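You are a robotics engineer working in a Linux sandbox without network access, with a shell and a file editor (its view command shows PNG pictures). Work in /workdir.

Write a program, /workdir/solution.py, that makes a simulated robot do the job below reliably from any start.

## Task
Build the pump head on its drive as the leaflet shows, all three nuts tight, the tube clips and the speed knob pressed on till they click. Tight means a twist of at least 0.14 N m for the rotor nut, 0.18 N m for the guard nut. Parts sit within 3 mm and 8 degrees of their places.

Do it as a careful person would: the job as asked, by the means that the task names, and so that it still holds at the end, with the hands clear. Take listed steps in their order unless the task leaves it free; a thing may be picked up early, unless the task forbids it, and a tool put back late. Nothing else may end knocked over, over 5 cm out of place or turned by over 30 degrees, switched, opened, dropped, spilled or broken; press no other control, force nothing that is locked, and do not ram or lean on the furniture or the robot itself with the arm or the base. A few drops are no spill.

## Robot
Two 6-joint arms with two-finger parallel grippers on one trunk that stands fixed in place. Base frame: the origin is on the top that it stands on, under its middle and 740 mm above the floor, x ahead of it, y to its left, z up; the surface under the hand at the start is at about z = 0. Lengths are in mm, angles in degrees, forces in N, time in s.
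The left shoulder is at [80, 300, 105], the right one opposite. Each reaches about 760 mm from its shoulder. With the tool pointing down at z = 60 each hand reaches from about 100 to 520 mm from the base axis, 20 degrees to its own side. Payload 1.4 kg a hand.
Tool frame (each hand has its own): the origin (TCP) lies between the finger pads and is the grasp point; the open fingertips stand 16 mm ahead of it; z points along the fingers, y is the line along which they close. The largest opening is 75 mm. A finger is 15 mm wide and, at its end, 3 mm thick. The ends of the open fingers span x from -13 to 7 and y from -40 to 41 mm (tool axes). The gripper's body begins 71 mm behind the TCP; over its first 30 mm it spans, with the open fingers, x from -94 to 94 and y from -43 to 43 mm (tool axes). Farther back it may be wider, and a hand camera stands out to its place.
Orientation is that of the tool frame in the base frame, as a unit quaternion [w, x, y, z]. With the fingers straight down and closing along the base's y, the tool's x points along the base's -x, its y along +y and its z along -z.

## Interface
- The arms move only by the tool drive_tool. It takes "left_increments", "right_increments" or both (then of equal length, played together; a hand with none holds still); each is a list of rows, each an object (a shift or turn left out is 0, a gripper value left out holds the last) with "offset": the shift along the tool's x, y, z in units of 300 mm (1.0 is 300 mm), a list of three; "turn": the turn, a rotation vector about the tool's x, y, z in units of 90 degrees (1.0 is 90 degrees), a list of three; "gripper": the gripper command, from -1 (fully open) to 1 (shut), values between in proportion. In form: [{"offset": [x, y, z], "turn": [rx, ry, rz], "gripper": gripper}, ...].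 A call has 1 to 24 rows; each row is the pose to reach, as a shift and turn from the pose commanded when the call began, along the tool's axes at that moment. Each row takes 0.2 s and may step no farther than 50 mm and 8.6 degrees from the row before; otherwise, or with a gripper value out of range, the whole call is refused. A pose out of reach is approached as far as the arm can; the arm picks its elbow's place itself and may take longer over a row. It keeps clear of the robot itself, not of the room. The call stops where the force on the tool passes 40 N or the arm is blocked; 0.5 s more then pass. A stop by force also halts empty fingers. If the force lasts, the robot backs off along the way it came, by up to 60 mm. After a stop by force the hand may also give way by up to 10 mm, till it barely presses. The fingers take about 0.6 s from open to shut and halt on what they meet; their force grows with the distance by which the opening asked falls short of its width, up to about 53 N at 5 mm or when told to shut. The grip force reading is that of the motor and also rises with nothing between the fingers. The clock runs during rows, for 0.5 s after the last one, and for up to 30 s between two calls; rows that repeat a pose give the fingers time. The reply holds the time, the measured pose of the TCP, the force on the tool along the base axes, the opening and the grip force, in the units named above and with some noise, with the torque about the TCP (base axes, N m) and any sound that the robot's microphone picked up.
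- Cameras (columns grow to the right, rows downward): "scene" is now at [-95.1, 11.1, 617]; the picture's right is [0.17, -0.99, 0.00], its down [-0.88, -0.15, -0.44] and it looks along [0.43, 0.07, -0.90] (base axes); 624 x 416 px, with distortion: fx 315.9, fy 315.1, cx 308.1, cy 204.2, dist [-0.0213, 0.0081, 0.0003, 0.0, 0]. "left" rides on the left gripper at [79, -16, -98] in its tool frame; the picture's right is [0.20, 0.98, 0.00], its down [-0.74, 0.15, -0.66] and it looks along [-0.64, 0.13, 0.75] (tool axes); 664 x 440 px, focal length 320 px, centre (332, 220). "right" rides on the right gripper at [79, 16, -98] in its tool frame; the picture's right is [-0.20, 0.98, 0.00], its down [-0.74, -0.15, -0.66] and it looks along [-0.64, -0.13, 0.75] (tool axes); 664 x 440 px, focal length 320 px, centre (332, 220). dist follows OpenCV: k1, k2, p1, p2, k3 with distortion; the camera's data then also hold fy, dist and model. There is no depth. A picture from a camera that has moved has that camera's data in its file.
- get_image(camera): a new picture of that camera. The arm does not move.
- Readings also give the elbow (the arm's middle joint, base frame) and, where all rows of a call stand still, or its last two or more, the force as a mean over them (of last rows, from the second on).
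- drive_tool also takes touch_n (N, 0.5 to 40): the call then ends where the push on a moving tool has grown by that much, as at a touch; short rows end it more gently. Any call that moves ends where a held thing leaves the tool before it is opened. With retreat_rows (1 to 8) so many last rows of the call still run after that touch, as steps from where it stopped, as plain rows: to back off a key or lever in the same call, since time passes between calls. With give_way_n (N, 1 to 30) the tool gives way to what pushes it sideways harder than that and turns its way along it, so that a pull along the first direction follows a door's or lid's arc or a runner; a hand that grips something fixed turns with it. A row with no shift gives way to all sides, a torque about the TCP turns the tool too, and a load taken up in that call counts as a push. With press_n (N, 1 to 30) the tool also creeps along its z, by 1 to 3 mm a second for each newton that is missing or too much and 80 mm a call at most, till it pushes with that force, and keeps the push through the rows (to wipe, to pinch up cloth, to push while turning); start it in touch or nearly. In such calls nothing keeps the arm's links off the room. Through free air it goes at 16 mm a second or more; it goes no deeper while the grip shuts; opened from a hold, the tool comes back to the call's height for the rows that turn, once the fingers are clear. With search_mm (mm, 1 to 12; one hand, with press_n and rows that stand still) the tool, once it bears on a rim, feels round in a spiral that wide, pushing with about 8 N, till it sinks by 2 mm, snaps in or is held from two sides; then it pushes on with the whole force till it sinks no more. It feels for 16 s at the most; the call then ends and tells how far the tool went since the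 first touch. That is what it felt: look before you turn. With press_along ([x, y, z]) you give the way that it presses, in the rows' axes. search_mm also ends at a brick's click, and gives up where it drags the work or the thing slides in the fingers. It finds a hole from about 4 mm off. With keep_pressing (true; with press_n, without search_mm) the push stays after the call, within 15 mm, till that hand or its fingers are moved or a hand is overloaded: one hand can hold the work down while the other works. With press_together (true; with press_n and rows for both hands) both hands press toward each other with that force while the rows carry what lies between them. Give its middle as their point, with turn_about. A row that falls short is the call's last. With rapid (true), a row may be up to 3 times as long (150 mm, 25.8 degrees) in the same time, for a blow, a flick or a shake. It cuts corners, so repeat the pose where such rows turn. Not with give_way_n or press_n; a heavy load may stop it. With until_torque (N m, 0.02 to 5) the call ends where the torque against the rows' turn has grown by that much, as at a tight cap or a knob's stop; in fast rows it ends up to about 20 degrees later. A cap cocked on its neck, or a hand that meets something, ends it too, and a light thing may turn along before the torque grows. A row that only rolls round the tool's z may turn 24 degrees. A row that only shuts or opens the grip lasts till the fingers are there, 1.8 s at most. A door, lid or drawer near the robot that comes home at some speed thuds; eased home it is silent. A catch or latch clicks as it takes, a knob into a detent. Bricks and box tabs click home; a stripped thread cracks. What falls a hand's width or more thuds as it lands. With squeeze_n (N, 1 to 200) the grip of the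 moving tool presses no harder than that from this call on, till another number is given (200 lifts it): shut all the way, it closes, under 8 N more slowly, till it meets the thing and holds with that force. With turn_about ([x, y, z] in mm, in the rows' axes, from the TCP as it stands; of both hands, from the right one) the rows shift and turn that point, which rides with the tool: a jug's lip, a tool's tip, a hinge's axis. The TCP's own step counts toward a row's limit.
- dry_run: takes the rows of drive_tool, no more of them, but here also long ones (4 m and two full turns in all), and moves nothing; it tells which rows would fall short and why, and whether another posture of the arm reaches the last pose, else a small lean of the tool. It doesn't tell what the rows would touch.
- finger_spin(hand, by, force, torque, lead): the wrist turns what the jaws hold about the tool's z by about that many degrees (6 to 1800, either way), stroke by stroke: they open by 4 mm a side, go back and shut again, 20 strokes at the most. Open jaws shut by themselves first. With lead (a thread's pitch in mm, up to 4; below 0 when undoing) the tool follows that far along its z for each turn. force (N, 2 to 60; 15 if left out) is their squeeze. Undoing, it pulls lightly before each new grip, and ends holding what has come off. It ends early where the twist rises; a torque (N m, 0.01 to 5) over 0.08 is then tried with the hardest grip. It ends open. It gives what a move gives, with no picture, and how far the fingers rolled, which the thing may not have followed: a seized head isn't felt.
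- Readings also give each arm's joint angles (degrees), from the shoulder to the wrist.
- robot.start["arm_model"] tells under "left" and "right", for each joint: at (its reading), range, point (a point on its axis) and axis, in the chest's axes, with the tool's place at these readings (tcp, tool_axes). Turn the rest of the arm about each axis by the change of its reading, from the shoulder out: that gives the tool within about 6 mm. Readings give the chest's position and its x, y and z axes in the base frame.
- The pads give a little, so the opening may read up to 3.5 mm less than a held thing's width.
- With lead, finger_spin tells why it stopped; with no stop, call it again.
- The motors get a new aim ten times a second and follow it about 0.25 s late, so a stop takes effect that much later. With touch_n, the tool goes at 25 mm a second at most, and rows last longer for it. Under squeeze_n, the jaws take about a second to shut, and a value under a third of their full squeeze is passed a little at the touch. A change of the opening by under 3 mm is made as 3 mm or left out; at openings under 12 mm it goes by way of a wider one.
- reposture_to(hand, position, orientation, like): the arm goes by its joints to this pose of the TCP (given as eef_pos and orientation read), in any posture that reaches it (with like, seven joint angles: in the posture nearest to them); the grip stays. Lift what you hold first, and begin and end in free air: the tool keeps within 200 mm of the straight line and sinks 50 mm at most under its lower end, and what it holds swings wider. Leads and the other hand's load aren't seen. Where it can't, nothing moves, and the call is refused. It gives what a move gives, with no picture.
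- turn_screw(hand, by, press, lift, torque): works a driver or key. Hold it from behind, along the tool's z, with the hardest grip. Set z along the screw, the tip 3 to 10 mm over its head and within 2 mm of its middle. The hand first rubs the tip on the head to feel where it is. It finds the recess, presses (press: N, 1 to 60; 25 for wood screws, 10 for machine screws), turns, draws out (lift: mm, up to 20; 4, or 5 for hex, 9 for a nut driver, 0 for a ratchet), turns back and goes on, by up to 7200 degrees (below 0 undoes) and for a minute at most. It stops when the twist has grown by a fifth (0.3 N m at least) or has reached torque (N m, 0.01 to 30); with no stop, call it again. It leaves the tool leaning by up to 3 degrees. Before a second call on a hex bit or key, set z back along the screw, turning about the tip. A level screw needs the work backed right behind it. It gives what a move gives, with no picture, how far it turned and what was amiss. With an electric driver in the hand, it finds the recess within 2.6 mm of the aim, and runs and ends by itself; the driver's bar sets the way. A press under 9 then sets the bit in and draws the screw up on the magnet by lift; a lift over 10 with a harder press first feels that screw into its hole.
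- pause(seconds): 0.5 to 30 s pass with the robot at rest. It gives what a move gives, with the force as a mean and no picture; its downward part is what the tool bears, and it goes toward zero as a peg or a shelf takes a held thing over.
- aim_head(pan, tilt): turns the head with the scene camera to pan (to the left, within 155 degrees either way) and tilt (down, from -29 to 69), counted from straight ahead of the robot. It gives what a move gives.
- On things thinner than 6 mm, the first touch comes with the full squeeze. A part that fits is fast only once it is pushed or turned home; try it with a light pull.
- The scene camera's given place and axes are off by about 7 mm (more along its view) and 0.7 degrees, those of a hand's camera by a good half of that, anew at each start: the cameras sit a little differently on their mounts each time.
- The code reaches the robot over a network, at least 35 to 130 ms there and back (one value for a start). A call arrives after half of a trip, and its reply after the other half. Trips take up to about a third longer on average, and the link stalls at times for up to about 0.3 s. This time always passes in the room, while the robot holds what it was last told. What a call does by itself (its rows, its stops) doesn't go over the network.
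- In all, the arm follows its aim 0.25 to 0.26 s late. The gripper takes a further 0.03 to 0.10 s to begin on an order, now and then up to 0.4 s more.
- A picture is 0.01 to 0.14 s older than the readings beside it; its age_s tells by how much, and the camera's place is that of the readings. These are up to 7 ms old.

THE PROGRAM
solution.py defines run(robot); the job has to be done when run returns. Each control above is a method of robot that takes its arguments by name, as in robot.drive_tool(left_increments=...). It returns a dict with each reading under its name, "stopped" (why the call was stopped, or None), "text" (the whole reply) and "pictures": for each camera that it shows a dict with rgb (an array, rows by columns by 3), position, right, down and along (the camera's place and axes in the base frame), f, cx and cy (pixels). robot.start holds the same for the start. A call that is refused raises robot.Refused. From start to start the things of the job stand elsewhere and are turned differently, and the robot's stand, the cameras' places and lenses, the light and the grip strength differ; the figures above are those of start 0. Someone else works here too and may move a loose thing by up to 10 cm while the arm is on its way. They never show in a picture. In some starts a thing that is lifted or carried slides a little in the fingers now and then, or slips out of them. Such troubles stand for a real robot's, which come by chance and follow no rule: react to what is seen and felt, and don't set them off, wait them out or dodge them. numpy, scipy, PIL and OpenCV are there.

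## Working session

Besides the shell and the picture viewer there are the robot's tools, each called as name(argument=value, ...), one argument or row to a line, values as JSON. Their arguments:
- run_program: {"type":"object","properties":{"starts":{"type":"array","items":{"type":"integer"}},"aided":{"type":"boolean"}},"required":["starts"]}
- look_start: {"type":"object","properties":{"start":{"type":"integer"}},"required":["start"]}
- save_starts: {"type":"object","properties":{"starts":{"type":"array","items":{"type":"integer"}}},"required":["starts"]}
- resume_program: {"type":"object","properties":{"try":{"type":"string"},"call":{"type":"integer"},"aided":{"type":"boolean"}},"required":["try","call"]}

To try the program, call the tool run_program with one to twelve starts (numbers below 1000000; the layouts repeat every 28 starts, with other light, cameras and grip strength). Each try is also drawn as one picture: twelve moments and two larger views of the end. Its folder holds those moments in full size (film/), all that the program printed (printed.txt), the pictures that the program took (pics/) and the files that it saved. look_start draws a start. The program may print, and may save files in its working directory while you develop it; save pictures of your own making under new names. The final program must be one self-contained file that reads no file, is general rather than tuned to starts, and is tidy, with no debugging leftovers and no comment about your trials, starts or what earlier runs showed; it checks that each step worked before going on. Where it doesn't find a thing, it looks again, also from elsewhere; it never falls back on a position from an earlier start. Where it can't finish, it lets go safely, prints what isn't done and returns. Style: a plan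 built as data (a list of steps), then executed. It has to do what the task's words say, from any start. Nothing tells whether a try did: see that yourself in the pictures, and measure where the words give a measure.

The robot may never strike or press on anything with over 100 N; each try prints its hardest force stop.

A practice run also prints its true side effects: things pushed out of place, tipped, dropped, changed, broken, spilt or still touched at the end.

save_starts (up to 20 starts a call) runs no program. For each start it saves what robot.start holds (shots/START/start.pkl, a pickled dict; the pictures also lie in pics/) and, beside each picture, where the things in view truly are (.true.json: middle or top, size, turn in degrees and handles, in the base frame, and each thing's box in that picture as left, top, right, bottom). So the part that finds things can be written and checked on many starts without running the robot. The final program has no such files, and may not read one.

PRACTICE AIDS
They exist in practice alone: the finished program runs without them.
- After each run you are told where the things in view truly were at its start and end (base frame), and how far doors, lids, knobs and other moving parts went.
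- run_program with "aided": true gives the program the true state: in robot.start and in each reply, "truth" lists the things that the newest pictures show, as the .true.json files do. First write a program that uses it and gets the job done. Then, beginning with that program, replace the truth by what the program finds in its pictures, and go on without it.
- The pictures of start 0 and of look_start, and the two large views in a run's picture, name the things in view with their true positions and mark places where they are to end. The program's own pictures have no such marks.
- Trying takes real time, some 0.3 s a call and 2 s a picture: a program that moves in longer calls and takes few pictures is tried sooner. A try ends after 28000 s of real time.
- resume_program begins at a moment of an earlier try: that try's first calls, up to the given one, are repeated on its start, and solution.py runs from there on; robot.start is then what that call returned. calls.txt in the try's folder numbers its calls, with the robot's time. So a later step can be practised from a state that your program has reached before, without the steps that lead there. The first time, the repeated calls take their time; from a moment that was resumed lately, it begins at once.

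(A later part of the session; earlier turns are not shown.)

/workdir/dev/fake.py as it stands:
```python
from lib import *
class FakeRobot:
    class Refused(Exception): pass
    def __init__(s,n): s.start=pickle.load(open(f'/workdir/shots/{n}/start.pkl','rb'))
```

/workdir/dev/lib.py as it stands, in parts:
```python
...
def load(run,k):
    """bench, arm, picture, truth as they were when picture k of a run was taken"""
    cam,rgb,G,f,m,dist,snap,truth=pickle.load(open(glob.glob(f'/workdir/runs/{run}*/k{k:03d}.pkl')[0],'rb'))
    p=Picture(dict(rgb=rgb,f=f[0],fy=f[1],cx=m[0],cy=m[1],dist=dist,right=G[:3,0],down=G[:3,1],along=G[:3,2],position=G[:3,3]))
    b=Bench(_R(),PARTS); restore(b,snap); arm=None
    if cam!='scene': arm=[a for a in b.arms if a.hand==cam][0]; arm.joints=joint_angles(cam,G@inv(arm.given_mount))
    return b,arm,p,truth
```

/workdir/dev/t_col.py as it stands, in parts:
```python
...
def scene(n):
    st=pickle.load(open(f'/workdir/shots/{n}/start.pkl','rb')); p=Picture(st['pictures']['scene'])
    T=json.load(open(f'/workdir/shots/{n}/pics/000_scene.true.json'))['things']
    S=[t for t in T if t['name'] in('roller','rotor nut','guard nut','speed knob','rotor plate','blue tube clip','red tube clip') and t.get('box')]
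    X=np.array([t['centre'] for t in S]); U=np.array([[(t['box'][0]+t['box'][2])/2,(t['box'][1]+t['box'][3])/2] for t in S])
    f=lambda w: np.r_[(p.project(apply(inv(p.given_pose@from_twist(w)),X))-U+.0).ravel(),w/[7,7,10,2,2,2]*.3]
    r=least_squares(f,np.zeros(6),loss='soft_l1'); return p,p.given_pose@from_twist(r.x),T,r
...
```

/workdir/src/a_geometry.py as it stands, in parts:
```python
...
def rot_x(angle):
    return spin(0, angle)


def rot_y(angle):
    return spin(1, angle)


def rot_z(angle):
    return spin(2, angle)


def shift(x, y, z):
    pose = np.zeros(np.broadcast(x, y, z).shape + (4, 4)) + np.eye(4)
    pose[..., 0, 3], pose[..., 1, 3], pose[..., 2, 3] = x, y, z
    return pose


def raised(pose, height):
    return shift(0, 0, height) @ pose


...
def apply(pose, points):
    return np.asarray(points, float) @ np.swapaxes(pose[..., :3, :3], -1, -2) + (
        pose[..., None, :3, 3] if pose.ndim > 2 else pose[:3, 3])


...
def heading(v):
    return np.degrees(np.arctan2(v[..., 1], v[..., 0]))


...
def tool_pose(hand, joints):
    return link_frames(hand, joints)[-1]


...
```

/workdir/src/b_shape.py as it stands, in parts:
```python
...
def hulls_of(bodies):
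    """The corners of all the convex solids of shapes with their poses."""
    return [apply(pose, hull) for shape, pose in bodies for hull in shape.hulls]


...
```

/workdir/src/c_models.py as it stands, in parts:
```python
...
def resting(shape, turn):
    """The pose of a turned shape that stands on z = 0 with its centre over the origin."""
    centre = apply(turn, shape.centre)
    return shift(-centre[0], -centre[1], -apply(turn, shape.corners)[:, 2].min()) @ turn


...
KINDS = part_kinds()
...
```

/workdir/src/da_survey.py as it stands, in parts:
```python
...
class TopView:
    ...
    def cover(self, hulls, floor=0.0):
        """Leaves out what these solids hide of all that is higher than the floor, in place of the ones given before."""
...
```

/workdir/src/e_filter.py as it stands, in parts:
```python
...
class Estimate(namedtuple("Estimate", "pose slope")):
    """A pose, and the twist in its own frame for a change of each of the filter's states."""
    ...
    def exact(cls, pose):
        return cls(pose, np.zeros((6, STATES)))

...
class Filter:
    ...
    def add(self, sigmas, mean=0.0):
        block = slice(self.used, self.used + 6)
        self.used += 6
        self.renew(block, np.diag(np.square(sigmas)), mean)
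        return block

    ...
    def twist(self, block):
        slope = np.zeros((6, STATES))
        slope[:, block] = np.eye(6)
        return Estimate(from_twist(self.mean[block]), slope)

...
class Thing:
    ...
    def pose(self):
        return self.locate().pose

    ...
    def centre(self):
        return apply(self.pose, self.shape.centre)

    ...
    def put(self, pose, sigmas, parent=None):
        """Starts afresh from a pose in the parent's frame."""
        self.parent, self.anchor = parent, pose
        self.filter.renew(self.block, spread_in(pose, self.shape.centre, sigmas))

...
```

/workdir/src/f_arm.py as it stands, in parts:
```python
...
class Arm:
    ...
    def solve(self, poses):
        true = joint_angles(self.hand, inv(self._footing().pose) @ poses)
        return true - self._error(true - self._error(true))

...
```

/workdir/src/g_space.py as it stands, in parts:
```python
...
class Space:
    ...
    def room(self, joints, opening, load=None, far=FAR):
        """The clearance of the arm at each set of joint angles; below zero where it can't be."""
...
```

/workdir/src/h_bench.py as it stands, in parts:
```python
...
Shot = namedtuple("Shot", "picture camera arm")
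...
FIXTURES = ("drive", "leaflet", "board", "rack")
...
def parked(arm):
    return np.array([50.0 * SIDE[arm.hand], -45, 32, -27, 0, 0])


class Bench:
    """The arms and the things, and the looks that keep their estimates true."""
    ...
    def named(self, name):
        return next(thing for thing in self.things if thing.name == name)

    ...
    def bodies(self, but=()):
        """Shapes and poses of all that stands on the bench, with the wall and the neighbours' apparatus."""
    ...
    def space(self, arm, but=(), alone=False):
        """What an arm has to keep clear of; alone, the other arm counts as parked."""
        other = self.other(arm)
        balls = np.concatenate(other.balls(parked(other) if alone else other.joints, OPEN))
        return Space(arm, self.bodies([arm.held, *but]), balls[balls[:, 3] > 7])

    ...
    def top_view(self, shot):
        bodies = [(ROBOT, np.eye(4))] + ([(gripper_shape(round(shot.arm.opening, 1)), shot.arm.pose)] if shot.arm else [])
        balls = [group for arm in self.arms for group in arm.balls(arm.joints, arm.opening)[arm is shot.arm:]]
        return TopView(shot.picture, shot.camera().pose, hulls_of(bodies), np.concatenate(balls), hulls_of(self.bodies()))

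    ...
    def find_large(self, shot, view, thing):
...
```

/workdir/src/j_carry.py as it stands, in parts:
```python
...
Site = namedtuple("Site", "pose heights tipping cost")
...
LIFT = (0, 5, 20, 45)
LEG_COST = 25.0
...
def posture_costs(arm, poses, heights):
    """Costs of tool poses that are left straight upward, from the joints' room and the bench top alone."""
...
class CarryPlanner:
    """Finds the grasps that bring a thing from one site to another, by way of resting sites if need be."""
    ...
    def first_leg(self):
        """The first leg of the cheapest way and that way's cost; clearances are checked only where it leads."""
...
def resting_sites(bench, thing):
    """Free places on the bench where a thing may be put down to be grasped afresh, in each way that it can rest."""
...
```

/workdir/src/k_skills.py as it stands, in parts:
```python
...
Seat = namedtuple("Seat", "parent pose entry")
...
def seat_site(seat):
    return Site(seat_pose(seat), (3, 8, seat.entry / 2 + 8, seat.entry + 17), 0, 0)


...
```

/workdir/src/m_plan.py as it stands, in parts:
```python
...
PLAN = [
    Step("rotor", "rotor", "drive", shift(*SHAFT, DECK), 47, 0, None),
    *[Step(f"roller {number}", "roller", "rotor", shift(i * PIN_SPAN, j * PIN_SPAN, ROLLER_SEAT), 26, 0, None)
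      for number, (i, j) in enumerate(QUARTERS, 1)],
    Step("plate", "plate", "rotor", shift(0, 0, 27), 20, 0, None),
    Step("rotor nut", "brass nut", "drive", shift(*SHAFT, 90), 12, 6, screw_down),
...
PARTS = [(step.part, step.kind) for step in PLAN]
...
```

```bash
cd /workdir && cat dev/hooks.py dev/base.py dev/x6.py dev/lib.py dev/t_ng.py dev/ed.py; ls dev runs | head -120; du -sh runs; df -h /workdir | tail -1
```

```text
# development hooks, exec'd after the program's source
import pickle,time,os,sys,traceback
sys.path.insert(0,'/workdir/dev')
from mont import mont
np.set_printoptions(precision=2,suppress=True,linewidth=200)
DEV=type('D',(),dict(n=0,t=0,pic=0,truth=[],items=[],log=[],cur=None,bench=None,calls=0))
def note(*a):
    with open('notes.txt','a') as f: print(f'[{DEV.calls} t{DEV.t:.0f} p{DEV.pic}]',*a,file=f)
_call=Link.call
def call(self,name,**k):
    r=_call(self,name,**k); DEV.calls+=1
    if 'time' in r: DEV.t=r['time']
    if DEV.t>LIMIT: raise RuntimeError('dev time limit')
    if r.get('truth'): DEV.truth=r['truth']
    DEV.log.append((name,k,{a:b for a,b in r.items() if a!='pictures'}))
    odd={a:b for a,b in r.items() if not any(a.endswith(e) for e in ('eef_pos','orientation','force','torque','opening','angles','elbow','z of','text','time','pictures','truth','tilt','chest position','chest axes','so far')) and b}
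    if odd and name!='dry_run': note('REPLY',name,odd)
    return r
Link.call=call
def flush():
    p=DEV.cur
    if p is None: return
    im=cv2.resize((255*(p.rgb[:,:,::-1]/255)**.8).astype('u1'),None,fx=2,fy=2,interpolation=cv2.INTER_CUBIC)
    for uv,c in zip(DEV.items,itertools.cycle([(0,255,0),(255,0,255),(0,255,255),(255,255,0)])):
        for q in uv*2+.5: cv2.circle(im,tuple((q*16).astype(int)),11,c,-1,cv2.LINE_AA,4)
    cv2.imwrite(f'o{DEV.pic:03d}.jpg',im if p.size[0]==624 else im[::-1,::-1],[1,88]); DEV.items=[]; DEV.cur=None
_pic=Link.picture
def picture(self,camera):
    flush(); p=_pic(self,camera); DEV.pic+=1; DEV.cur=p
    if DEV.bench is not None: pickle.dump((camera,p.rgb.astype('u1'),p.given_pose,p.focal,p.middle,p.distortion,snapshot(DEV.bench),DEV.truth),open(f'k{DEV.pic:03d}.pkl','wb')) if os.environ.get('KEEP','1')=='1' else 0
    return p
Link.picture=picture
def snapshot(b):
    f=b.filter; u=f.used; ref=lambda p: None if p is None else (p.hand if isinstance(p,Arm) else b.things.index(p))
    return dict(mean=f.mean[:u].copy(),cov=f.cov[:u,:u].astype('f8'),readings={k:v for k,v in b.link.readings.items() if k not in('pictures','truth')},stand=b.stand,
      arms=[{**{k:getattr(a,k) for k in('given_mount','command','lag','joints','barred','taken_at')},'held':ref(a.held),'grasp':a.grasp and tuple(a.grasp)} for a in b.arms],
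      things=[(ref(t.parent),{k:v for k,v in vars(t).items() if k not in('filter','name','kind','shape','parent','block','shunned','chances')}) for t in b.things])
def restore(b,s):
    u=len(s['mean']); b.filter.mean[:u]=s['mean']; b.filter.cov[:u,:u]=s['cov']; b.stand=s['stand']
    de=lambda p: None if p is None else ([a for a in b.arms if a.hand==p][0] if isinstance(p,str) else b.things[p])
    for t,(p,d) in zip(b.things,s['things']): vars(t).update(d); t.parent=de(p)
    for a,d in zip(b.arms,s['arms']): vars(a).update(d); a.held=de(d['held']); a.grasp=d['grasp'] and Grasp(*d['grasp'])
    b.link.readings={**b.link.readings,**s['readings']}
_tm=Filter.take_match
def take_match(self,relation,match,floor):
    c=getattr(DEV,'centre',np.zeros(3)); DEV.last=(match,to_twist(shift(*-c)@inv(relation().pose)@match.pose@shift(*c))); _tm(self,relation,match,floor)
Filter.take_match=take_match
def show(bench,shot,thing):
    if thing.known: DEV.items.append(shot.picture.outline(thing.shape,inv(shot.camera().pose)@thing.pose,bench.blockers(shot,thing.shape,thing.pose,[thing])).pixels)
_see=Bench.see
def see(self,shot,thing,*a,**k):
    DEV.last=None; DEV.centre=thing.shape.centre; r=_see(self,shot,thing,*a,**k)
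    if r is not None: show(self,shot,thing); note('   see',shot.arm.hand[0] if shot.arm else 'h',thing.name,r,*((round(DEV.last[0].quality,2),round(DEV.last[0].share,2),DEV.last[1].round(1)) if DEV.last else ()))
    return r
Bench.see=see
_id=Bench.identify; _bg=Bench.best_guess; _lc=TopView.shows_colour
def bg(self,*a): r=_bg(self,*a); DEV.q=getattr(DEV,'q',[])+[r[0] and (a[1].name,round(float(r[0].quality),2),round(float(r[0].share),2),a[0].picture.hole_agreement(a[1].shape,r[0].pose))]; DEV.col=None; return r
def lc(self,*a): DEV.col=_lc(self,*a); return DEV.col
Bench.best_guess=bg; TopView.shows_colour=lc
def identify(self,shot,thing,*a,**k):
    DEV.q=[]; r=_id(self,shot,thing,*a,**k); show(self,shot,thing); note('   identify',thing.name,r,DEV.q,DEV.col,*((thing.centre.round(1),'tilt',angle_between(thing.pose[:3,2],UP).round()) if thing.known else ())); return r
Bench.identify=identify
_se=Bench.search
def search(self,shot):
    m=[t for t in self.things if not t.known]; r=_se(self,shot)
    for t in m: show(self,shot,t)
    note('   search',' '.join(f'{t.name}:'+(f'{t.centre[0]:.0f},{t.centre[1]:.0f}' if t.known else 'MISSING') for t in m)); return r
Bench.search=search
_init=Bench.__init__
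def init(self,*a): _init(self,*a); DEV.bench=self
Bench.__init__=init
def checkpoint(name): pickle.dump((DEV.calls,DEV.pic,snapshot(DEV.bench)),open(f'cp_{name}.pkl','wb')); note('CHECKPOINT',name,DEV.calls,'cpu',round(time.process_time()))
def finish(): flush(); pickle.dump(DEV.log,open('log.pkl','wb')); note('END cpu',round(time.process_time()))
NAMES={'pump drive':'drive','pump rotor':'rotor','rotor plate':'plate','roller':'roller','rotor nut':'brass nut','guard nut':'black nut','tube track':'track','rotor guard':'guard','speed knob':'knob','blue tube clip':'blue clip','red tube clip':'red clip','peg board':'board'}
START=int(os.getcwd().split('start')[-1]) if 'start' in os.getcwd() else -1
def judge(b,T,things=None):
    out=[]
    for t in things or b.things:
        tr=[x for x in T if NAMES.get(x['name']) and KINDS[NAMES[x['name']]] is t.kind]
        if not t.known: out.append(t.name.replace(' ','')+':-')
        elif tr:
            e=min(norm(t.centre[:2]-x['centre'][:2]) for x in tr); y=wrap(heading(t.pose[:3,0])-tr[0]['yaw'],t.kind.rests[0].period or 1) if t.shape.radius>25 else 0
            if e>18 or abs(y)>12: out.append(f"{t.name.replace(' ','').upper()}:{t.centre[0]:.0f},{t.centre[1]:.0f}y{y:.0f}")
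        elif t.name in FIXTURES: out.append(f'{t.name}({t.pose[0,3]:.0f},{t.pose[1,3]:.0f},{heading(t.pose[:3,0]):.0f})')
    return ' '.join(out)
def tname(n): return [(t['centre'],t['yaw'],t['tilt']) for t in DEV.truth if t['name']==n]
def begin(bench):
    get_bearings(bench); note('JUDGE',judge(bench,DEV.truth)); checkpoint('cal')
def state(tag,arm,home):
    note(tag,to_twist(inv(home)@(arm.held.pose if arm.held else arm.pose)),'F',arm.reading('force'),'M',arm.reading('wrist_torque'),'dq',arm.aim-arm.joints,'o',arm.opening)
real_run=run
def run(robot):
    try:
        if START in SPECIAL: bench=Bench(robot,PARTS); main(bench,bench.named,bench.drive)
        else: real_run(robot)
    except Exception: note(traceback.format_exc()); print(traceback.format_exc()[-200:])
    finally:
        import resource; note('RSS',resource.getrusage(0).ru_maxrss//1024); checkpoint('end'); finish()
SPECIAL=()
LIMIT=1300
import glob,sys,pickle,json,time,os
sys.path.insert(0,'/workdir/dev')
for _f in sorted(glob.glob('/workdir/src/*.py')): exec(compile(open(_f).read(),_f,'exec'))
from mont import mont
np.set_printoptions(precision=2,suppress=True,linewidth=170)
NONE=np.zeros((0,FACES,4))
def draw(p,items,size=420,pad=14,flip=True):
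    """items: (shape,pose,blockers)"""
    U=[p.outline(*it).pixels for it in items]; uv=np.concatenate(U)
    if not len(uv): uv=np.array([[0,0],p.size])
    lo=np.maximum(uv.min(0)-pad,0).astype(int);hi=np.minimum(uv.max(0)+pad,p.size).astype(int); s=size/(hi-lo).max()
    im=cv2.resize((255*(p.rgb[lo[1]:hi[1],lo[0]:hi[0],::-1]/255)**.8).astype('u1'),None,fx=s,fy=s,interpolation=cv2.INTER_CUBIC)
    for u,c in zip(U,itertools.cycle([(0,255,0),(255,0,255),(0,255,255),(255,255,0)])):
        for q in (u-lo+.5)*s-.5: cv2.circle(im,tuple((q*16).astype(int)),12,c,-1,cv2.LINE_AA,4)
    return np.ascontiguousarray(im[::-1,::-1] if flip else im)
def label(im,t): cv2.putText(im,t,(3,16),0,.5,(0,0,255),2); return im
class _R:
    class Refused(Exception): pass
    def __init__(s,n=1): s.start=pickle.load(open(f'/workdir/shots/{n}/start.pkl','rb'))
def _hooks():
    s=open('/workdir/dev/hooks.py').read(); exec(s[s.index('def snapshot'):s.index('_tm=')],globals())
_hooks()
def load(run,k):
    """bench, arm, picture, truth as they were when picture k of a run was taken"""
    cam,rgb,G,f,m,dist,snap,truth=pickle.load(open(glob.glob(f'/workdir/runs/{run}*/k{k:03d}.pkl')[0],'rb'))
    p=Picture(dict(rgb=rgb,f=f[0],fy=f[1],cx=m[0],cy=m[1],dist=dist,right=G[:3,0],down=G[:3,1],along=G[:3,2],position=G[:3,3]))
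    b=Bench(_R(),PARTS); restore(b,snap); arm=None
    if cam!='scene': arm=[a for a in b.arms if a.hand==cam][0]; arm.joints=joint_angles(cam,G@inv(arm.given_mount))
    return b,arm,p,truth
from lib import *
def cp(run,name='end'):
    b=Bench(_R(),PARTS); restore(b,pickle.load(open(glob.glob(f'/workdir/runs/{run}*/cp_{name}.pkl')[0],'rb'))[2]); return b
import lib; from lib import _R
def why(b,t,site,gap=3):
    out=[]
    for arm in b.arms:
        sp=b.space(arm,[t],alone=True); best=[]
        P=site.pose@t.kind.turns[:,None]@np.array([g.pose for g in t.kind.grasps]); pc=posture_costs(arm,P,site.heights); n=0; top=(-99,)
        for j,g in enumerate(t.kind.grasps):
            ok=np.isfinite(pc[:,j])
            if ok.any():
                J=arm.solve(raised(P[ok,j][None],np.array(site.heights,float)[:,None])); room=sp.room(J,min(g.width+2*gap,75),far=10).min(0); n+=(room>0.6).sum()
                top=max(top,(round(float(room.max()),1),g.tilt,round(float(pc[ok,j][room.argmax()]))))
        out.append(f'{arm.hand}: posture ok {np.isfinite(pc).sum()} free {n} best {top}')
    return ' | '.join(out)
if __name__=='__main__':
  for a in sys.argv[1:]:
    run,name=a.split(':'); name=name.replace('_',' '); b=cp(run); t=b.named(name); s=[s for s in PLAN if s.part==name][0]; site=seat_site(Seat(b.named(s.parent),s.pose,s.entry))
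    print(run,name,t.centre.round(),'drive',b.drive.pose[:2,3].round(),heading(b.drive.pose[:3,0]).round(),'leaflet',b.leaflet.known and b.leaflet.pose[:2,3].round())
    print('   take',why(b,t,Site(t.pose,LIFT,0,0))); print('   seat',why(b,t,site))
    t0=time.time(); leg,c=CarryPlanner(b,t,[Site(t.pose,LIFT,0,0),*resting_sites(b,t),site]).first_leg(); print('   plan',round(c,1),leg and (leg.arm.hand,t.kind.grasps[leg.grasp][1:],leg.site.pose[:3,3]),round(time.time()-t0,1))
def sub(f,*pairs):
    s=open(f).read()
    for a,b in pairs:
        if isinstance(a,tuple): i=s.index(a[0]); j=s.index(a[1],i) if a[1] else len(s); s=s[:i]+b+s[j:]
        else:
            assert a in s,(f,a); s=s.replace(a,b)
    open(f,'w').write(s)
dev:
__pycache__
a10.py
a9.py
base.py
cal14.pkl
calib.pkl
crop.py
drive_dims.pkl
dryX.pkl
dryfit.py
ed.py
edgefit.py
fake.py
fingviews.pkl
hooks.py
kin0.py
lib.py
m_arm.py
m_arm2.py
m_arm3.py
m_drive.py
m_drive2.py
m_fing.py
m_fing2.py
m_grip.py
m_grip2.py
m_parts.py
mont.py
mounts.pkl
sheet.py
sheet0.png
sheet12.png
sheet18.png
sheet24.png
sheet6.png
show.py
t_clip.py
t_col.py
t_colr.py
t_dark.py
t_err.py
t_free.py
t_hist.py
t_k.py
t_knob.py
t_l2.py
t_lead.py
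t_leaf.py
t_mem.py
t_ng.py
t_plan.py
t_r.py
t_r2.py
t_rc.py
t_self.py
t_self2.py
t_self3.py
t_sv.py
t_sv2.py
t_sv3.py
t_sv4.py
t_sv5.py
t_tr.py
t_v.py
t_vis.py
t_w.py
v.png
x1.py
x2.py
x3.py
x4.py
x5.py
x6.py
xlib.py
z2.py
z3.py
zoom.py

runs:
002_start1
004_start0
005_start1
005_start6
006_start22
007_start3
007_start4
008_start0
008_start14
008_start6
009_start14
010_start1
010_start4
011_start1
011_start29
011_start32
011_start4
011_start57
011_start60
012_start100
012_start88
012_start92
012_start93
012_start98
012_start99
013_start100
013_start102
013_start88
013_start93
013_start98
013_start99
014_start113
014_start114
014_start116
014_start120
014_start121
014_start93
015_start140
015_start141
015_start142
5.3G	runs
/dev/vda        252G  6.8G   75G   9% /
```

```bash
cd /workdir && cat dev/t_plan.py; python - <<'E'
import json,glob
T=json.load(open(glob.glob('/workdir/shots/17/pics/*scene*.true.json')[0]))
print(type(T)); 
for t in (T if isinstance(T,list) else T['things'])[:40]: print(str(t)[:260])
E
ls runs | tail -12
```

```text
from fake import *
def note(*a): print(*a)
import lib; lib.note=note
exec(open('/workdir/dev/base.py').read().split('def calibrate')[0])
import json
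def truth(n):
    T={}
    for f in glob.glob(f'/workdir/shots/{n}/pics/*.true.json'):
        d=json.load(open(f)); d=d if isinstance(d,list) else d.get('things',d)
        for t in d: T[(t['name'],tuple(t['centre']))]=t
    return list(T.values())
if __name__=='__main__':
  for n in map(int,sys.argv[1:]):
    b=Bench(FakeRobot(n)); seed(b,truth(n))
    for a in b.arms: a.joints=parked(a)
    for th in b.things:
        if 'clip' not in th.name: continue
        t0=time.time()
        seat=Seat(b.drive,shift(SHAFT[0]+(-1 if 'blue' in th.name else 1)*SOCKET_SPAN,SOCKET_Y,56.3),9)
        S=[Site(th.pose,LIFT,0,0,False),*resting_sites(b,th),seat_site(seat)]; t1=time.time()
        P=CarryPlanner(b,th,S,[]); t2=time.time(); leg,c=P.first_leg()
        print(n,th.name,th.centre,len(S),c,leg and (leg.arm.hand,th.kind.grasps[leg.grasp][1:],leg.put.lean,S.index(leg.site) if 0 else leg.site.pose[:3,3]),len(P.holds),round(t1-t0,1),round(t2-t1,1),round(time.time()-t2,1))
<class 'dict'>
{'name': 'pump drive', 'centre': [396.0, 110.0, 57.0], 'size': [225.0, 140.0, 113.0], 'yaw': -80.0, 'tilt': 0, 'foot_top_z': [0.0, 113.0], 'box': [304, 121, 389, 181]}
{'name': 'pump rotor', 'centre': [317.0, 504.0, 17.0], 'size': [50.0, 50.0, 34.0], 'yaw': -22.0, 'tilt': 0, 'foot_top_z': [0.0, 34.0]}
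{'name': 'rotor plate', 'centre': [228.0, 359.0, 4.0], 'size': [50.0, 50.0, 8.0], 'yaw': 103.0, 'tilt': 0, 'foot_top_z': [0.0, 8.0], 'box': [240, 164, 257, 181]}
{'name': 'tube track', 'centre': [527.0, 416.0, 19.0], 'size': [146.0, 83.0, 37.0], 'yaw': -24.0, 'tilt': 0, 'foot_top_z': [0.0, 37.0], 'box': [256, 87, 292, 115]}
{'name': 'rotor guard', 'centre': [210.0, 52.0, 14.0], 'size': [156.0, 56.0, 8.0], 'yaw': -92.0, 'tilt': 0, 'foot_top_z': [10.0, 18.0], 'box': [313, 193, 377, 232]}
{'name': 'roller', 'centre': [288.0, 85.0, 9.0], 'size': [22.0, 22.0, 18.0], 'yaw': -7.0, 'tilt': 0, 'foot_top_z': [0.0, 18.0], 'box': [338, 180, 347, 190]}
{'name': 'roller', 'centre': [214.0, 48.0, 13.0], 'size': [22.0, 22.0, 18.0], 'yaw': 113.0, 'tilt': 0, 'foot_top_z': [4.0, 22.0], 'box': [342, 206, 351, 217]}
{'name': 'roller', 'centre': [276.0, -87.0, 9.0], 'size': [22.0, 22.0, 18.0], 'yaw': -153.0, 'tilt': 0, 'foot_top_z': [0.0, 18.0], 'box': [397, 205, 407, 215]}
{'name': 'roller', 'centre': [473.0, -268.0, 10.0], 'size': [22.0, 22.0, 18.0], 'yaw': -1.0, 'tilt': 90, 'foot_top_z': [-4.0, 25.0], 'box': [474, 170, 485, 179]}
{'name': 'rotor nut', 'centre': [347.0, -280.0, 8.0], 'size': [27.0, 27.0, 16.0], 'yaw': -13.0, 'tilt': 0, 'foot_top_z': [0.0, 16.0], 'box': [474, 207, 487, 217]}
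{'name': 'guard nut', 'centre': [405.0, -261.0, 8.0], 'size': [27.0, 27.0, 16.0], 'yaw': 114.0, 'tilt': 0, 'foot_top_z': [0.0, 16.0], 'box': [469, 188, 481, 198]}
{'name': 'guard nut', 'centre': [212.0, -224.0, 8.0], 'size': [27.0, 27.0, 16.0], 'yaw': -40.0, 'tilt': 0, 'foot_top_z': [0.0, 16.0], 'box': [445, 245, 458, 256]}
{'name': 'blue tube clip', 'centre': [579.0, -177.0, 8.0], 'size': [20.0, 16.0, 30.0], 'yaw': 13.0, 'tilt': 90, 'foot_top_z': [0.0, 16.0], 'box': [446, 136, 459, 144]}
{'name': 'red tube clip', 'centre': [158.0, -157.0, 8.0], 'size': [20.0, 16.0, 30.0], 'yaw': -107.0, 'tilt': 90, 'foot_top_z': [0.0, 16.0], 'box': [412, 254, 425, 268]}
{'name': 'speed knob', 'centre': [232.0, -161.0, 10.0], 'size': [26.0, 26.0, 20.0], 'yaw': 104.0, 'tilt': 0, 'foot_top_z': [0.0, 20.0], 'box': [420, 228, 434, 240]}
{'name': 'collection tube', 'centre': [385.0, -365.0, 42.0], 'size': [16.0, 16.0, 75.0], 'yaw': -90.0, 'tilt': 0, 'foot_top_z': [4.0, 79.0], 'box': [517, 196, 538, 210]}
015_start140
015_start141
015_start142
015_start143
015_start145
015_start147
015_start148
015_start149
015_start150
015_start153
015_start157
015_start161
```

```bash
cd /workdir && python - <<'E'
import json,glob
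for n in (17,7):
  T={}
  for f in glob.glob(f'/workdir/shots/{n}/pics/*.true.json'):
    d=json.load(open(f))
    for t in d['things']: T[(t['name'],tuple(t['centre']))]=t
  print(list(d.keys()))
  for t in list(T.values())[15:]: print(n,str(t)[:150]) if 'collection' not in t['name'] else 0
E
cat dev/fake.py | head -40; cat dev/t_sv.py | head -30
```

```text
['time_s', 'things']
['time_s', 'things']
7 {'name': 'peg board', 'centre': [537.0, -205.0, 11.0], 'size': [136.0, 184.0, 21.0], 'yaw': -45.0, 'tilt': 0, 'foot_top_z': [0.0, 21.0]}
from lib import *
class FakeRobot:
    class Refused(Exception): pass
    def __init__(s,n): s.start=pickle.load(open(f'/workdir/shots/{n}/start.pkl','rb'))
from fake import *
from t_col import scene
import lib
N={'pump drive':'drive','pump rotor':'rotor','rotor plate':'plate','roller':'roller','rotor nut':'brass nut','guard nut':'black nut','tube track':'track','rotor guard':'guard','speed knob':'knob','blue tube clip':'blue clip','red tube clip':'red clip','peg board':'board'}
def judge(b,T):
    out=[]
    for t in b.things:
        tr=[x for x in T if N.get(x['name']) and (KINDS[N[x["name"]]] is t.kind or t.small and KINDS[N[x["name"]]].colour==t.kind.colour and x["name"]!="rotor plate")]
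        if not t.known: out.append(t.name.replace(' ','')+':-')
        elif tr:
            e=min(norm(t.centre[:2]-x['centre'][:2]) for x in tr); y=wrap(heading(t.pose[:3,0])-tr[0]['yaw'],t.kind.rests[0].period or 1) if t.shape.radius>25 else 0
            if e>20 or abs(y)>12: out.append(f"{t.name.replace(' ','').upper()}:{t.centre[0]:.0f},{t.centre[1]:.0f}y{y:.0f}")
        else: out.append(f'{t.name}({t.pose[0,3]:.0f},{t.pose[1,3]:.0f},{heading(t.pose[:3,0]):.0f})')
    return ' '.join(out)
if __name__=='__main__':
  for n in sys.argv[1:]:
    if n.isdigit(): p,E,T,r=scene(int(n)); b=Bench(FakeRobot(n),PARTS)
    else:
        cam,rgb,G,f,m,dist,snap,T=pickle.load(open(glob.glob(f'/workdir/runs/{n}/k001.pkl')[0],'rb'))
        p=Picture(dict(rgb=rgb,f=f[0],fy=f[1],cx=m[0],cy=m[1],dist=dist,right=G[:3,0],down=G[:3,1],along=G[:3,2],position=G[:3,3])); E=G; b=Bench(FakeRobot(1),PARTS)
        for a in b.arms: a.joints=np.array([50.*SIDE[a.hand],2,-2,-25,0,0])
    b.unseen=np.ones(GRID.shape[:2],bool); t0=time.time()
    b.search(Shot(p,lambda: Estimate.exact(E)@b.filter.twist(b.head_mount),None)); print(n,judge(b,T),f't{time.time()-t0:.0f}')
```

```bash
cd /workdir/dev && cat > mkworld.py <<'E'
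from t_sv import *
W={}
for n in range(28):
    T={}
    for f in glob.glob(f'/workdir/shots/{n}/pics/*.true.json'):
        for t in json.load(open(f))['things']: T[(t['name'],tuple(t['centre']))]=t
    p,E,_,r=scene(n); b=Bench(FakeRobot(n),PARTS); shot=Shot(p,lambda: Estimate.exact(E)@b.filter.twist(b.head_mount),None)
    view=b.top_view(shot)
    for name in FIXTURES:
        view.cover(hulls_of(b.bodies())); b.find_large(shot,view,b.named(name))
    W[n]=dict(T=list(T.values()),fix={t.name:t.pose for t in b.things[:4] if t.known})
    names=[t['name'] for t in T.values() if t['name'] in N]
    print(n,len(names),[k for k in N if k not in names],{k:(v[:2,3].round().tolist(),round(heading(v[:3,0]))) for k,v in W[n]['fix'].items()},flush=True)
pickle.dump(W,open('world.pkl','wb'))
E
time python mkworld.py 2>&1 | tail -30 | cut -c1-260
```

```text
0 15 ['peg board'] {'drive': ([356.0, 57.0], 91), 'leaflet': ([497.0, 93.0], -2), 'board': ([357.0, -150.0], 90), 'rack': ([366.0, -361.0], 89)}
1 15 ['peg board'] {'drive': ([390.0, 69.0], -91), 'leaflet': ([489.0, 92.0], 1), 'board': ([370.0, -174.0], 90), 'rack': ([375.0, -365.0], 90)}
2 15 ['peg board'] {'drive': ([344.0, 38.0], -91), 'leaflet': ([509.0, 81.0], -3), 'board': ([378.0, -182.0], 90), 'rack': ([374.0, -369.0], 89)}
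3 15 ['peg board'] {'drive': ([362.0, 118.0], -88), 'leaflet': ([514.0, 66.0], 0), 'board': ([389.0, -135.0], 96)}
4 15 ['peg board'] {'drive': ([379.0, 82.0], -87), 'leaflet': ([509.0, 103.0], -2), 'board': ([383.0, -170.0], 90), 'rack': ([386.0, -356.0], 91)}
5 16 [] {'drive': ([368.0, -26.0], -90), 'leaflet': ([520.0, -4.0], -6), 'board': ([385.0, -273.0], 90)}
6 15 ['peg board'] {'drive': ([354.0, 76.0], -90), 'leaflet': ([484.0, 72.0], 0), 'board': ([335.0, -145.0], 96)}
7 16 [] {'drive': ([359.0, -16.0], -56), 'leaflet': ([454.0, 51.0], 43), 'board': ([537.0, -203.0], 135)}
8 15 ['peg board'] {'drive': ([364.0, 117.0], -89), 'leaflet': ([509.0, 131.0], -1), 'board': ([380.0, -174.0], 90), 'rack': ([377.0, -363.0], 90)}
9 15 ['peg board'] {'drive': ([364.0, 81.0], -89), 'leaflet': ([505.0, 104.0], -1), 'board': ([384.0, -168.0], 90), 'rack': ([387.0, -360.0], 90)}
10 15 ['peg board'] {'drive': ([384.0, 55.0], -89), 'leaflet': ([514.0, 48.0], 1), 'board': ([388.0, -178.0], 89), 'rack': ([389.0, -360.0], 90)}
11 15 ['peg board'] {'drive': ([408.0, 79.0], -85), 'leaflet': ([515.0, 77.0], 4), 'board': ([360.0, -183.0], 88), 'rack': ([389.0, -358.0], 91)}
12 16 [] {'drive': ([349.0, 32.0], -86), 'leaflet': ([500.0, -106.0], 0), 'board': ([368.0, -276.0], 90)}
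13 16 [] {'drive': ([344.0, -50.0], 94), 'leaflet': ([501.0, -60.0], 7), 'board': ([376.0, -277.0], 91)}
14 16 [] {'drive': ([367.0, -34.0], -90), 'leaflet': ([516.0, -51.0], 2), 'board': ([384.0, -282.0], 90)}
15 15 ['peg board'] {'drive': ([370.0, 61.0], -100), 'leaflet': ([643.0, 172.0], 174)}
16 16 [] {'drive': ([371.0, -25.0], -90), 'leaflet': ([518.0, -21.0], -3), 'board': ([386.0, -272.0], 89)}
17 15 ['peg board'] {'drive': ([402.0, 114.0], -80), 'leaflet': ([515.0, 103.0], -1), 'board': ([394.0, -172.0], 90)}
18 15 ['peg board'] {'drive': ([352.0, 24.0], -90), 'leaflet': ([475.0, 46.0], -1), 'board': ([338.0, -222.0], 90)}
19 15 ['peg board'] {'drive': ([363.0, 73.0], -90), 'leaflet': ([499.0, 75.0], 0), 'board': ([383.0, -179.0], 90), 'rack': ([388.0, -367.0], 90)}
20 16 [] {'drive': ([369.0, -55.0], -90), 'leaflet': ([514.0, -18.0], 5), 'board': ([388.0, -282.0], 90)}
21 14 ['rotor plate', 'peg board'] {'drive': ([390.0, 141.0], 73), 'leaflet': ([512.0, 84.0], -4), 'board': ([385.0, -173.0], 89), 'rack': ([379.0, -361.0], 89)}
22 15 ['peg board'] {'drive': ([387.0, 80.0], -75), 'leaflet': ([511.0, 82.0], -4), 'board': ([390.0, -169.0], 90), 'rack': ([390.0, -355.0], 90)}
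23 15 [] {'drive': ([380.0, -119.0], -94), 'leaflet': ([502.0, -103.0], 2), 'board': ([384.0, -372.0], 90)}
24 14 ['rotor plate', 'peg board'] {'drive': ([370.0, 68.0], -90), 'leaflet': ([479.0, 145.0], 1), 'board': ([389.0, -183.0], 90), 'rack': ([391.0, -366.0], 90)}
25 15 ['red tube clip'] {'drive': ([371.0, -30.0], -90), 'leaflet': ([521.0, -16.0], 2), 'board': ([367.0, -290.0], 84)}
26 15 ['blue tube clip'] {'drive': ([362.0, -28.0], -86), 'leaflet': ([524.0, -10.0], -3), 'board': ([386.0, -271.0], 90)}
27 15 ['peg board'] {'drive': ([375.0, 81.0], -90), 'leaflet': ([509.0, 78.0], 1), 'board': ([394.0, -168.0], 90), 'rack': ([393.0, -357.0], 91)}
real	1m41.688s
user	1m50.423s
sys	0m0.706s
```

```bash
cd /workdir/dev && cat > world.py <<'E'
from fake import *
N={'pump drive':'drive','pump rotor':'rotor','rotor plate':'plate','roller':'roller','rotor nut':'brass nut','guard nut':'black nut','tube track':'track','rotor guard':'guard','speed knob':'knob','blue tube clip':'blue clip','red tube clip':'red clip'}
W=pickle.load(open('/workdir/dev/world.pkl','rb'))
def world(n,flip=0):
    b=Bench(FakeRobot(n),PARTS); w=W[n]
    for a in b.arms: a.joints=parked(a); a.command=tool_pose(a.hand,a.joints)
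    for k,v in w['fix'].items():
        if k!='drive': b.named(k).put(v if (n,k)!=(15,'leaflet') else shift(505,150,0)@rot_z(-6),np.ones(6))
    for t in w['T']:
        if t['name'] not in N: continue
        th=next(x for x in b.things if x.kind is KINDS[N[t['name']]] and not x.known)
        tilt=t['tilt']; turn=np.eye(4)
        if tilt>10:
            if 'clip' in th.name: turn=rot_z(180*flip)@(rot_x(180) if tilt>150 else rot_x(90) if t['foot_top_z'][1]-t['foot_top_z'][0]<18.5 else rot_y(90))
            else: turn=rot_z(180*flip)@rot_y(tilt)
        st=resting(th.shape,turn); z=t['centre'][2]-apply(st,th.shape.centre)[2]
        if th.name=='drive' or abs(z)<3: z=0
        th.put(shift(*t['centre'][:2],z)@rot_z(t['yaw'])@st,np.ones(6)); th.seen_close=True
        if th.name=='guard': b.stand=th.pose
    return b
def seat_of(b,s): return Seat(b.named(s.parent),s.pose,s.entry)
def mount(b,s): b.named(s.part).put(s.pose,np.ones(6),b.named(s.parent))
E
cat > t_all.py <<'E'
from world import *
for n in map(int,sys.argv[1:]):
    b=world(n); out=[]; t0=time.time()
    for s in PLAN:
        t=b.named(s.part)
        if t.known:
            start,end=Site(t.pose,LIFT,0,0),seat_site(seat_of(b,s))
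            leg,c=CarryPlanner(b,t,[start,end]).first_leg()
            if c>2*LEG_COST+8: leg,c=CarryPlanner(b,t,[start,*resting_sites(b,t),end]).first_leg()
            out.append(f'{c:.0f}' if c<100 else f'[{s.part} {c:.0f} {t.centre.round().astype(int).tolist()}]')
        else: out.append('?')
        mount(b,s)
    print(n,' '.join(out),f't{time.time()-t0:.0f}',flush=True)
E
(python t_all.py $(seq 0 2 27) > a0.txt 2>&1 &) ; time python t_all.py $(seq 1 2 27) > a1.txt 2>&1; sleep 20; sort -n a0.txt a1.txt
```

```text
0 33 [roller 1 inf [476, -36, 9]] 29 29 31 [plate inf [132, 216, 4]] 29 27 [blue clip inf [216, -213, 8]] [red clip inf [224, -76, 8]] 29 29 32 27 t15
1 32 28 37 30 29 32 29 27 83 79 28 39 32 27 t12
2 30 29 32 30 32 30 29 27 78 85 27 36 29 27 t18
3 30 28 37 30 28 29 34 30 49 51 27 45 32 78 t8
4 31 28 35 30 30 30 31 30 50 79 27 28 29 29 t7
5 [rotor inf [247, 140, 17]] 28 29 29 30 [plate inf [291, 278, 4]] [rotor nut inf [489, -267, 11]] 52 49 84 27 49 29 27 t16
6 30 36 41 29 42 30 28 30 79 51 27 36 29 27 t10
7 36 29 37 29 30 36 33 27 [blue clip inf [683, -214, 8]] 80 28 29 29 93 t13
8 30 28 37 32 40 29 28 27 52 54 27 29 29 28 t3
9 30 28 32 29 28 30 30 27 89 59 27 29 29 28 t12
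10 32 39 32 29 88 31 29 57 52 48 27 28 32 27 t16
11 32 39 37 32 38 32 95 32 50 80 28 [guard nut 1 inf [466, -232, 13]] 32 28 t21
12 64 34 29 29 35 33 83 27 78 78 27 32 29 27 t24
13 61 35 29 33 29 29 28 30 [blue clip inf [293, -396, 8]] [red clip inf [556, -334, 8]] 33 46 29 53 t16
14 [rotor inf [243, 136, 17]] 31 37 29 30 [plate inf [369, 161, 4]] 29 52 60 79 27 29 29 27 t18
15 36 44 29 29 37 30 31 27 81 48 29 36 29 26 t8
16 [rotor inf [404, 327, 17]] 29 29 29 30 [plate inf [220, 143, 4]] 31 27 60 83 27 29 29 27 t16
17 30 28 [roller 2 inf [214, 48, 13]] 30 71 30 36 28 [blue clip inf [579, -177, 8]] 78 27 45 32 28 t32
18 31 28 29 30 32 [plate inf [167, 350, 4]] 29 27 48 61 27 28 29 27 t7
19 30 39 28 30 31 30 29 27 51 78 28 36 29 47 t12
20 77 59 29 29 30 78 29 27 79 48 27 29 29 27 t19
21 [rotor inf [168, 321, 17]] 32 32 84 71 ? 28 53 [blue clip inf [612, -179, 8]] [red clip inf [247, -209, 8]] 29 29 37 55 t38
22 31 28 29 30 38 30 28 30 80 59 27 32 31 27 t17
23 31 30 28 29 ? 60 28 30 82 83 27 29 28 27 t17
24 30 39 28 29 28 ? 31 27 51 51 28 36 29 27 t5
25 [rotor inf [202, 231, 17]] 31 29 29 30 [plate inf [420, 410, 4]] 29 27 80 ? 27 29 29 27 t13
26 60 30 29 31 30 61 29 28 ? 79 27 29 29 27 t14
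27 30 36 28 30 29 30 38 30 81 49 27 28 29 27 t10
real	3m49.319s
user	3m38.796s
sys	0m7.930s
```

```bash
cd /workdir/dev && cat > t_why.py <<'E'
from world import *
def why(b,t,site,gap=3):
    out=[]
    for arm in b.arms:
        sp=b.space(arm,[t],alone=True); best=[]
        P=site.pose@t.kind.turns[:,None]@np.array([g.pose for g in t.kind.grasps]); pc=posture_costs(arm,P,site.heights); n=0; top=(-99,); tl=set()
        for j,g in enumerate(t.kind.grasps):
            ok=np.isfinite(pc[:,j])
            if ok.any():
                J=arm.solve(raised(P[ok,j][None],np.array(site.heights,float)[:,None])); room=sp.room(J,min(g.width+2*gap,75),far=10).min(0); n+=(room>0.6).sum()
                if (room>.6).any(): tl.add(g.tilt)
                top=max(top,(round(float(room.max()),1),g.tilt,round(float(pc[ok,j][room.argmax()]))))
        out.append(f'{arm.hand[0]}: ok {np.isfinite(pc).sum()} free {n} {sorted(tl)} best {top}')
    return ' | '.join(out)
if __name__=='__main__':
  for a in sys.argv[1:]:
    n,name=a.split(':'); name=name.replace('_',' '); b=world(int(n))
    for s in PLAN:
        if s.part==name: break
        mount(b,s)
    t=b.named(name); print(a,t.centre.round(),'drive',b.drive.pose[:2,3].round(),heading(b.drive.pose[:3,0]).round())
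    print('   take',why(b,t,Site(t.pose,LIFT,0,0))); print('   seat',why(b,t,seat_site(seat_of(b,s))))
E
python t_why.py 0:roller_1 0:plate 0:blue_clip 0:red_clip 5:rotor 5:plate 5:rotor_nut 7:blue_clip 11:guard_nut_1 13:blue_clip 13:red_clip 14:rotor 14:plate 16:rotor 17:roller_2 17:blue_clip 18:plate 21:rotor 21:blue_clip 21:red_clip 25:rotor
```

```text
0:roller_1 [476. -36.   9.] drive [370.  55.] 92.0
   take l: ok 115 free 0 [] best (0.1, 30, 3) | r: ok 243 free 0 [] best (-0.3, 20, 0)
   seat l: ok 619 free 125 [-170, -160, -150, -140, -130, 10, 20, 30, 40, 50] best (10.0, 20, 0) | r: ok 562 free 96 [-170, -160, -150, -140, -130, -120, -110, -40, -30, -20, -10, 10, 20, 30, 40, 50, 60, 70, 140, 150, 160, 170] best (9.9, 20, 43)
0:plate [132. 216.   4.] drive [370.  55.] 92.0
   take l: ok 33 free 0 [] best (-0.8, -10, 2) | r: ok 7 free 0 [] best (-1.0, 40, 5)
   seat l: ok 30 free 30 [10, 20, 30, 40, 50] best (6.1, 40, 4) | r: ok 24 free 24 [20, 30, 40, 50] best (6.1, 40, 4)
0:blue_clip [ 216. -213.    8.] drive [370.  55.] 92.0
   take l: ok 4 free 2 [120, 130] best (3.9, 120, 2) | r: ok 28 free 21 [-110, -100, -90, -80, -70, 70, 80, 90, 100, 110, 120, 130] best (6.6, 90, 0)
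   seat l: ok 36 free 23 [20, 30, 40, 50] best (10.0, 30, 2) | r: ok 36 free 30 [20, 30, 40, 50, 60, 70] best (10.0, 30, 2)
0:red_clip [224. -76.   8.] drive [370.  55.] 92.0
   take l: ok 16 free 10 [-180, 0, 90, 100, 110, 120, 130] best (6.6, 90, 2) | r: ok 20 free 14 [-180, -110, -100, -90, -80, -70, -60, -50, 0] best (6.6, -90, 0)
   seat l: ok 57 free 44 [-40, -30, -20, 10, 20, 30, 40, 50, 60, 70] best (10.0, 30, 2) | r: ok 30 free 24 [30, 40, 50, 60, 70] best (10.0, 30, 2)
5:rotor [247. 140.  17.] drive [365. -27.] -90.0
   take l: ok 27 free 7 [-10, 0, 10] best (2.0, 0, 0) | r: ok 15 free 4 [-10, 0, 10] best (2.0, 0, 19)
   seat l: ok 25 free 14 [10, 20, 30, 40, 50] best (3.2, 20, 0) | r: ok 25 free 14 [10, 20, 30, 40, 50] best (3.2, 20, 0)
5:plate [291. 278.   4.] drive [365. -27.] -90.0
   take l: ok 30 free 11 [-10, 0, 10] best (2.2, 0, 0) | r: ok 0 free 0 [] best (-99,)
   seat l: ok 25 free 25 [10, 20, 30, 40, 50] best (6.1, 40, 4) | r: ok 24 free 24 [20, 30, 40, 50] best (6.1, 40, 4)
5:rotor_nut [ 489. -267.   11.] drive [365. -27.] -90.0
   take l: ok 4 free 0 [] best (-6.4, 60, 28) | r: ok 139 free 0 [] best (-0.7, -50, 30)
   seat l: ok 272 free 238 [-60, -50, -40, -30, -20, -10, 10, 20, 30, 40, 50, 60, 70] best (10.0, 20, 1) | r: ok 271 free 225 [-60, -50, -40, -30, -20, -10, 10, 20, 30, 40, 50, 60, 70] best (10.0, 20, 4)
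7:blue_clip [ 683. -214.    8.] drive [358. -18.] -56.0
   take l: ok 0 free 0 [] best (-99,) | r: ok 0 free 0 [] best (-99,)
   seat l: ok 73 free 65 [-50, -40, -30, -20, -10, 0, 10, 20, 30, 40, 50, 60, 70] best (10.0, 30, 7) | r: ok 78 free 61 [-40, -30, -20, -10, 0, 10, 20, 30, 40, 50, 60, 70] best (10.0, 30, 2)
11:guard_nut_1 [ 466. -232.   13.] drive [408.  74.] -86.0
   take l: ok 12 free 0 [] best (-6.6, -40, 10) | r: ok 232 free 0 [] best (-1.7, 90, 0)
   seat l: ok 328 free 301 [-60, -50, -40, -30, -20, -10, 0, 10, 20, 30, 40, 50, 60, 70] best (10.0, 20, 2) | r: ok 71 free 53 [40, 50, 60, 70] best (8.5, 40, 13)
13:blue_clip [ 293. -396.    8.] drive [355. -50.] 93.0
   take l: ok 0 free 0 [] best (-99,) | r: ok 42 free 27 [-180, -120, -110, -100, -90, -80, -70, -60, -50, 0, 70, 80, 90, 100, 110, 120, 130] best (6.6, 90, 0)
   seat l: ok 27 free 14 [30, 40, 50] best (10.0, 30, 11) | r: ok 71 free 59 [-60, -50, -40, -30, -20, -10, 0, 10, 20, 30, 40, 50, 60, 70] best (10.0, 30, 2)
13:red_clip [ 556. -334.    8.] drive [355. -50.] 93.0
   take l: ok 0 free 0 [] best (-99,) | r: ok 2 free 0 [] best (-0.9, 20, 0)
   seat l: ok 35 free 29 [20, 30, 40, 50, 60, 70] best (10.0, 30, 2) | r: ok 63 free 46 [-40, -30, -20, -10, 10, 20, 30, 40, 50, 60, 70] best (10.0, 30, 2)
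14:rotor [243. 136.  17.] drive [365. -27.] -90.0
   take l: ok 23 free 5 [-10, 0, 10] best (2.0, 0, 0) | r: ok 13 free 3 [-10, 10] best (1.1, 10, 0)
   seat l: ok 25 free 14 [10, 20, 30, 40, 50] best (3.2, 20, 0) | r: ok 25 free 14 [10, 20, 30, 40, 50] best (3.2, 20, 0)
14:plate [369. 161.   4.] drive [365. -27.] -90.0
   take l: ok 24 free 5 [-10, 0, 10] best (2.2, 0, 0) | r: ok 3 free 0 [] best (-0.3, 30, 3)
   seat l: ok 25 free 25 [10, 20, 30, 40, 50] best (6.1, 40, 4) | r: ok 24 free 24 [20, 30, 40, 50] best (6.1, 40, 4)
16:rotor [404. 327.  17.] drive [365. -27.] -90.0
   take l: ok 25 free 8 [-10, 0, 10] best (2.0, 0, 0) | r: ok 0 free 0 [] best (-99,)
   seat l: ok 25 free 14 [10, 20, 30, 40, 50] best (3.2, 20, 0) | r: ok 25 free 14 [10, 20, 30, 40, 50] best (3.2, 20, 0)
17:roller_2 [214.  48.  13.] drive [396. 110.] -80.0
   take l: ok 763 free 0 [] best (-0.7, 50, 6) | r: ok 678 free 0 [] best (-2.1, 30, 18)
   seat l: ok 769 free 203 [-180, -170, -160, -150, -140, -130, -120, -110, -40, -30, -20, -10, 0, 10, 20, 30, 40, 50, 60, 70, 140, 150, 160, 170] best (10.0, 10, 1) | r: ok 181 free 28 [-140, -130, 40, 50] best (4.5, 40, 4)
17:blue_clip [ 579. -177.    8.] drive [396. 110.] -80.0
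   take l: ok 0 free 0 [] best (-99,) | r: ok 0 free 0 [] best (-99,)
   seat l: ok 74 free 67 [-60, -50, -40, -30, -20, -10, 0, 10, 20, 30, 40, 50, 60, 70] best (10.0, 30, 2) | r: ok 27 free 21 [30, 40, 50, 60, 70] best (10.0, 30, 29)
18:plate [167. 350.   4.] drive [346.  21.] -90.0
   take l: ok 33 free 0 [] best (-2.0, -20, 4) | r: ok 0 free 0 [] best (-99,)
   seat l: ok 30 free 30 [10, 20, 30, 40, 50] best (6.2, 10, 2) | r: ok 24 free 24 [20, 30, 40, 50] best (6.1, 40, 4)
21:rotor [168. 321.  17.] drive [384. 140.] 74.0
   take l: ok 26 free 0 [] best (-7.7, -20, 4) | r: ok 0 free 0 [] best (-99,)
   seat l: ok 50 free 34 [-10, 0, 10, 20, 30, 40, 50] best (5.0, 0, 43) | r: ok 9 free 4 [30, 40] best (2.5, 30, 2)
21:blue_clip [ 612. -179.    8.] drive [384. 140.] 74.0
   take l: ok 0 free 0 [] best (-99,) | r: ok 4 free 1 [-50] best (3.0, -50, 4)
   seat l: ok 67 free 43 [-40, -30, -20, -10, 0, 10, 20, 30, 40, 50] best (10.0, 30, 2) | r: ok 45 free 21 [30, 40, 50, 60, 70] best (10.0, 30, 2)
21:red_clip [ 247. -209.    8.] drive [384. 140.] 74.0
   take l: ok 6 free 3 [-110, 130] best (4.5, -110, 21) | r: ok 24 free 10 [-180, -110, -100, -90, -80, 0] best (6.6, -90, 0)
   seat l: ok 64 free 51 [-40, -30, -20, -10, 0, 10, 20, 30, 40, 50] best (10.0, 30, 4) | r: ok 24 free 12 [40, 50, 60, 70] best (9.5, 40, 4)
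25:rotor [202. 231.  17.] drive [365. -27.] -90.0
   take l: ok 26 free 8 [-10, 0, 10] best (2.0, 0, 0) | r: ok 2 free 0 [] best (-0.5, 30, 2)
   seat l: ok 25 free 14 [10, 20, 30, 40, 50] best (3.2, 20, 0) | r: ok 25 free 14 [10, 20, 30, 40, 50] best (3.2, 20, 0)
```

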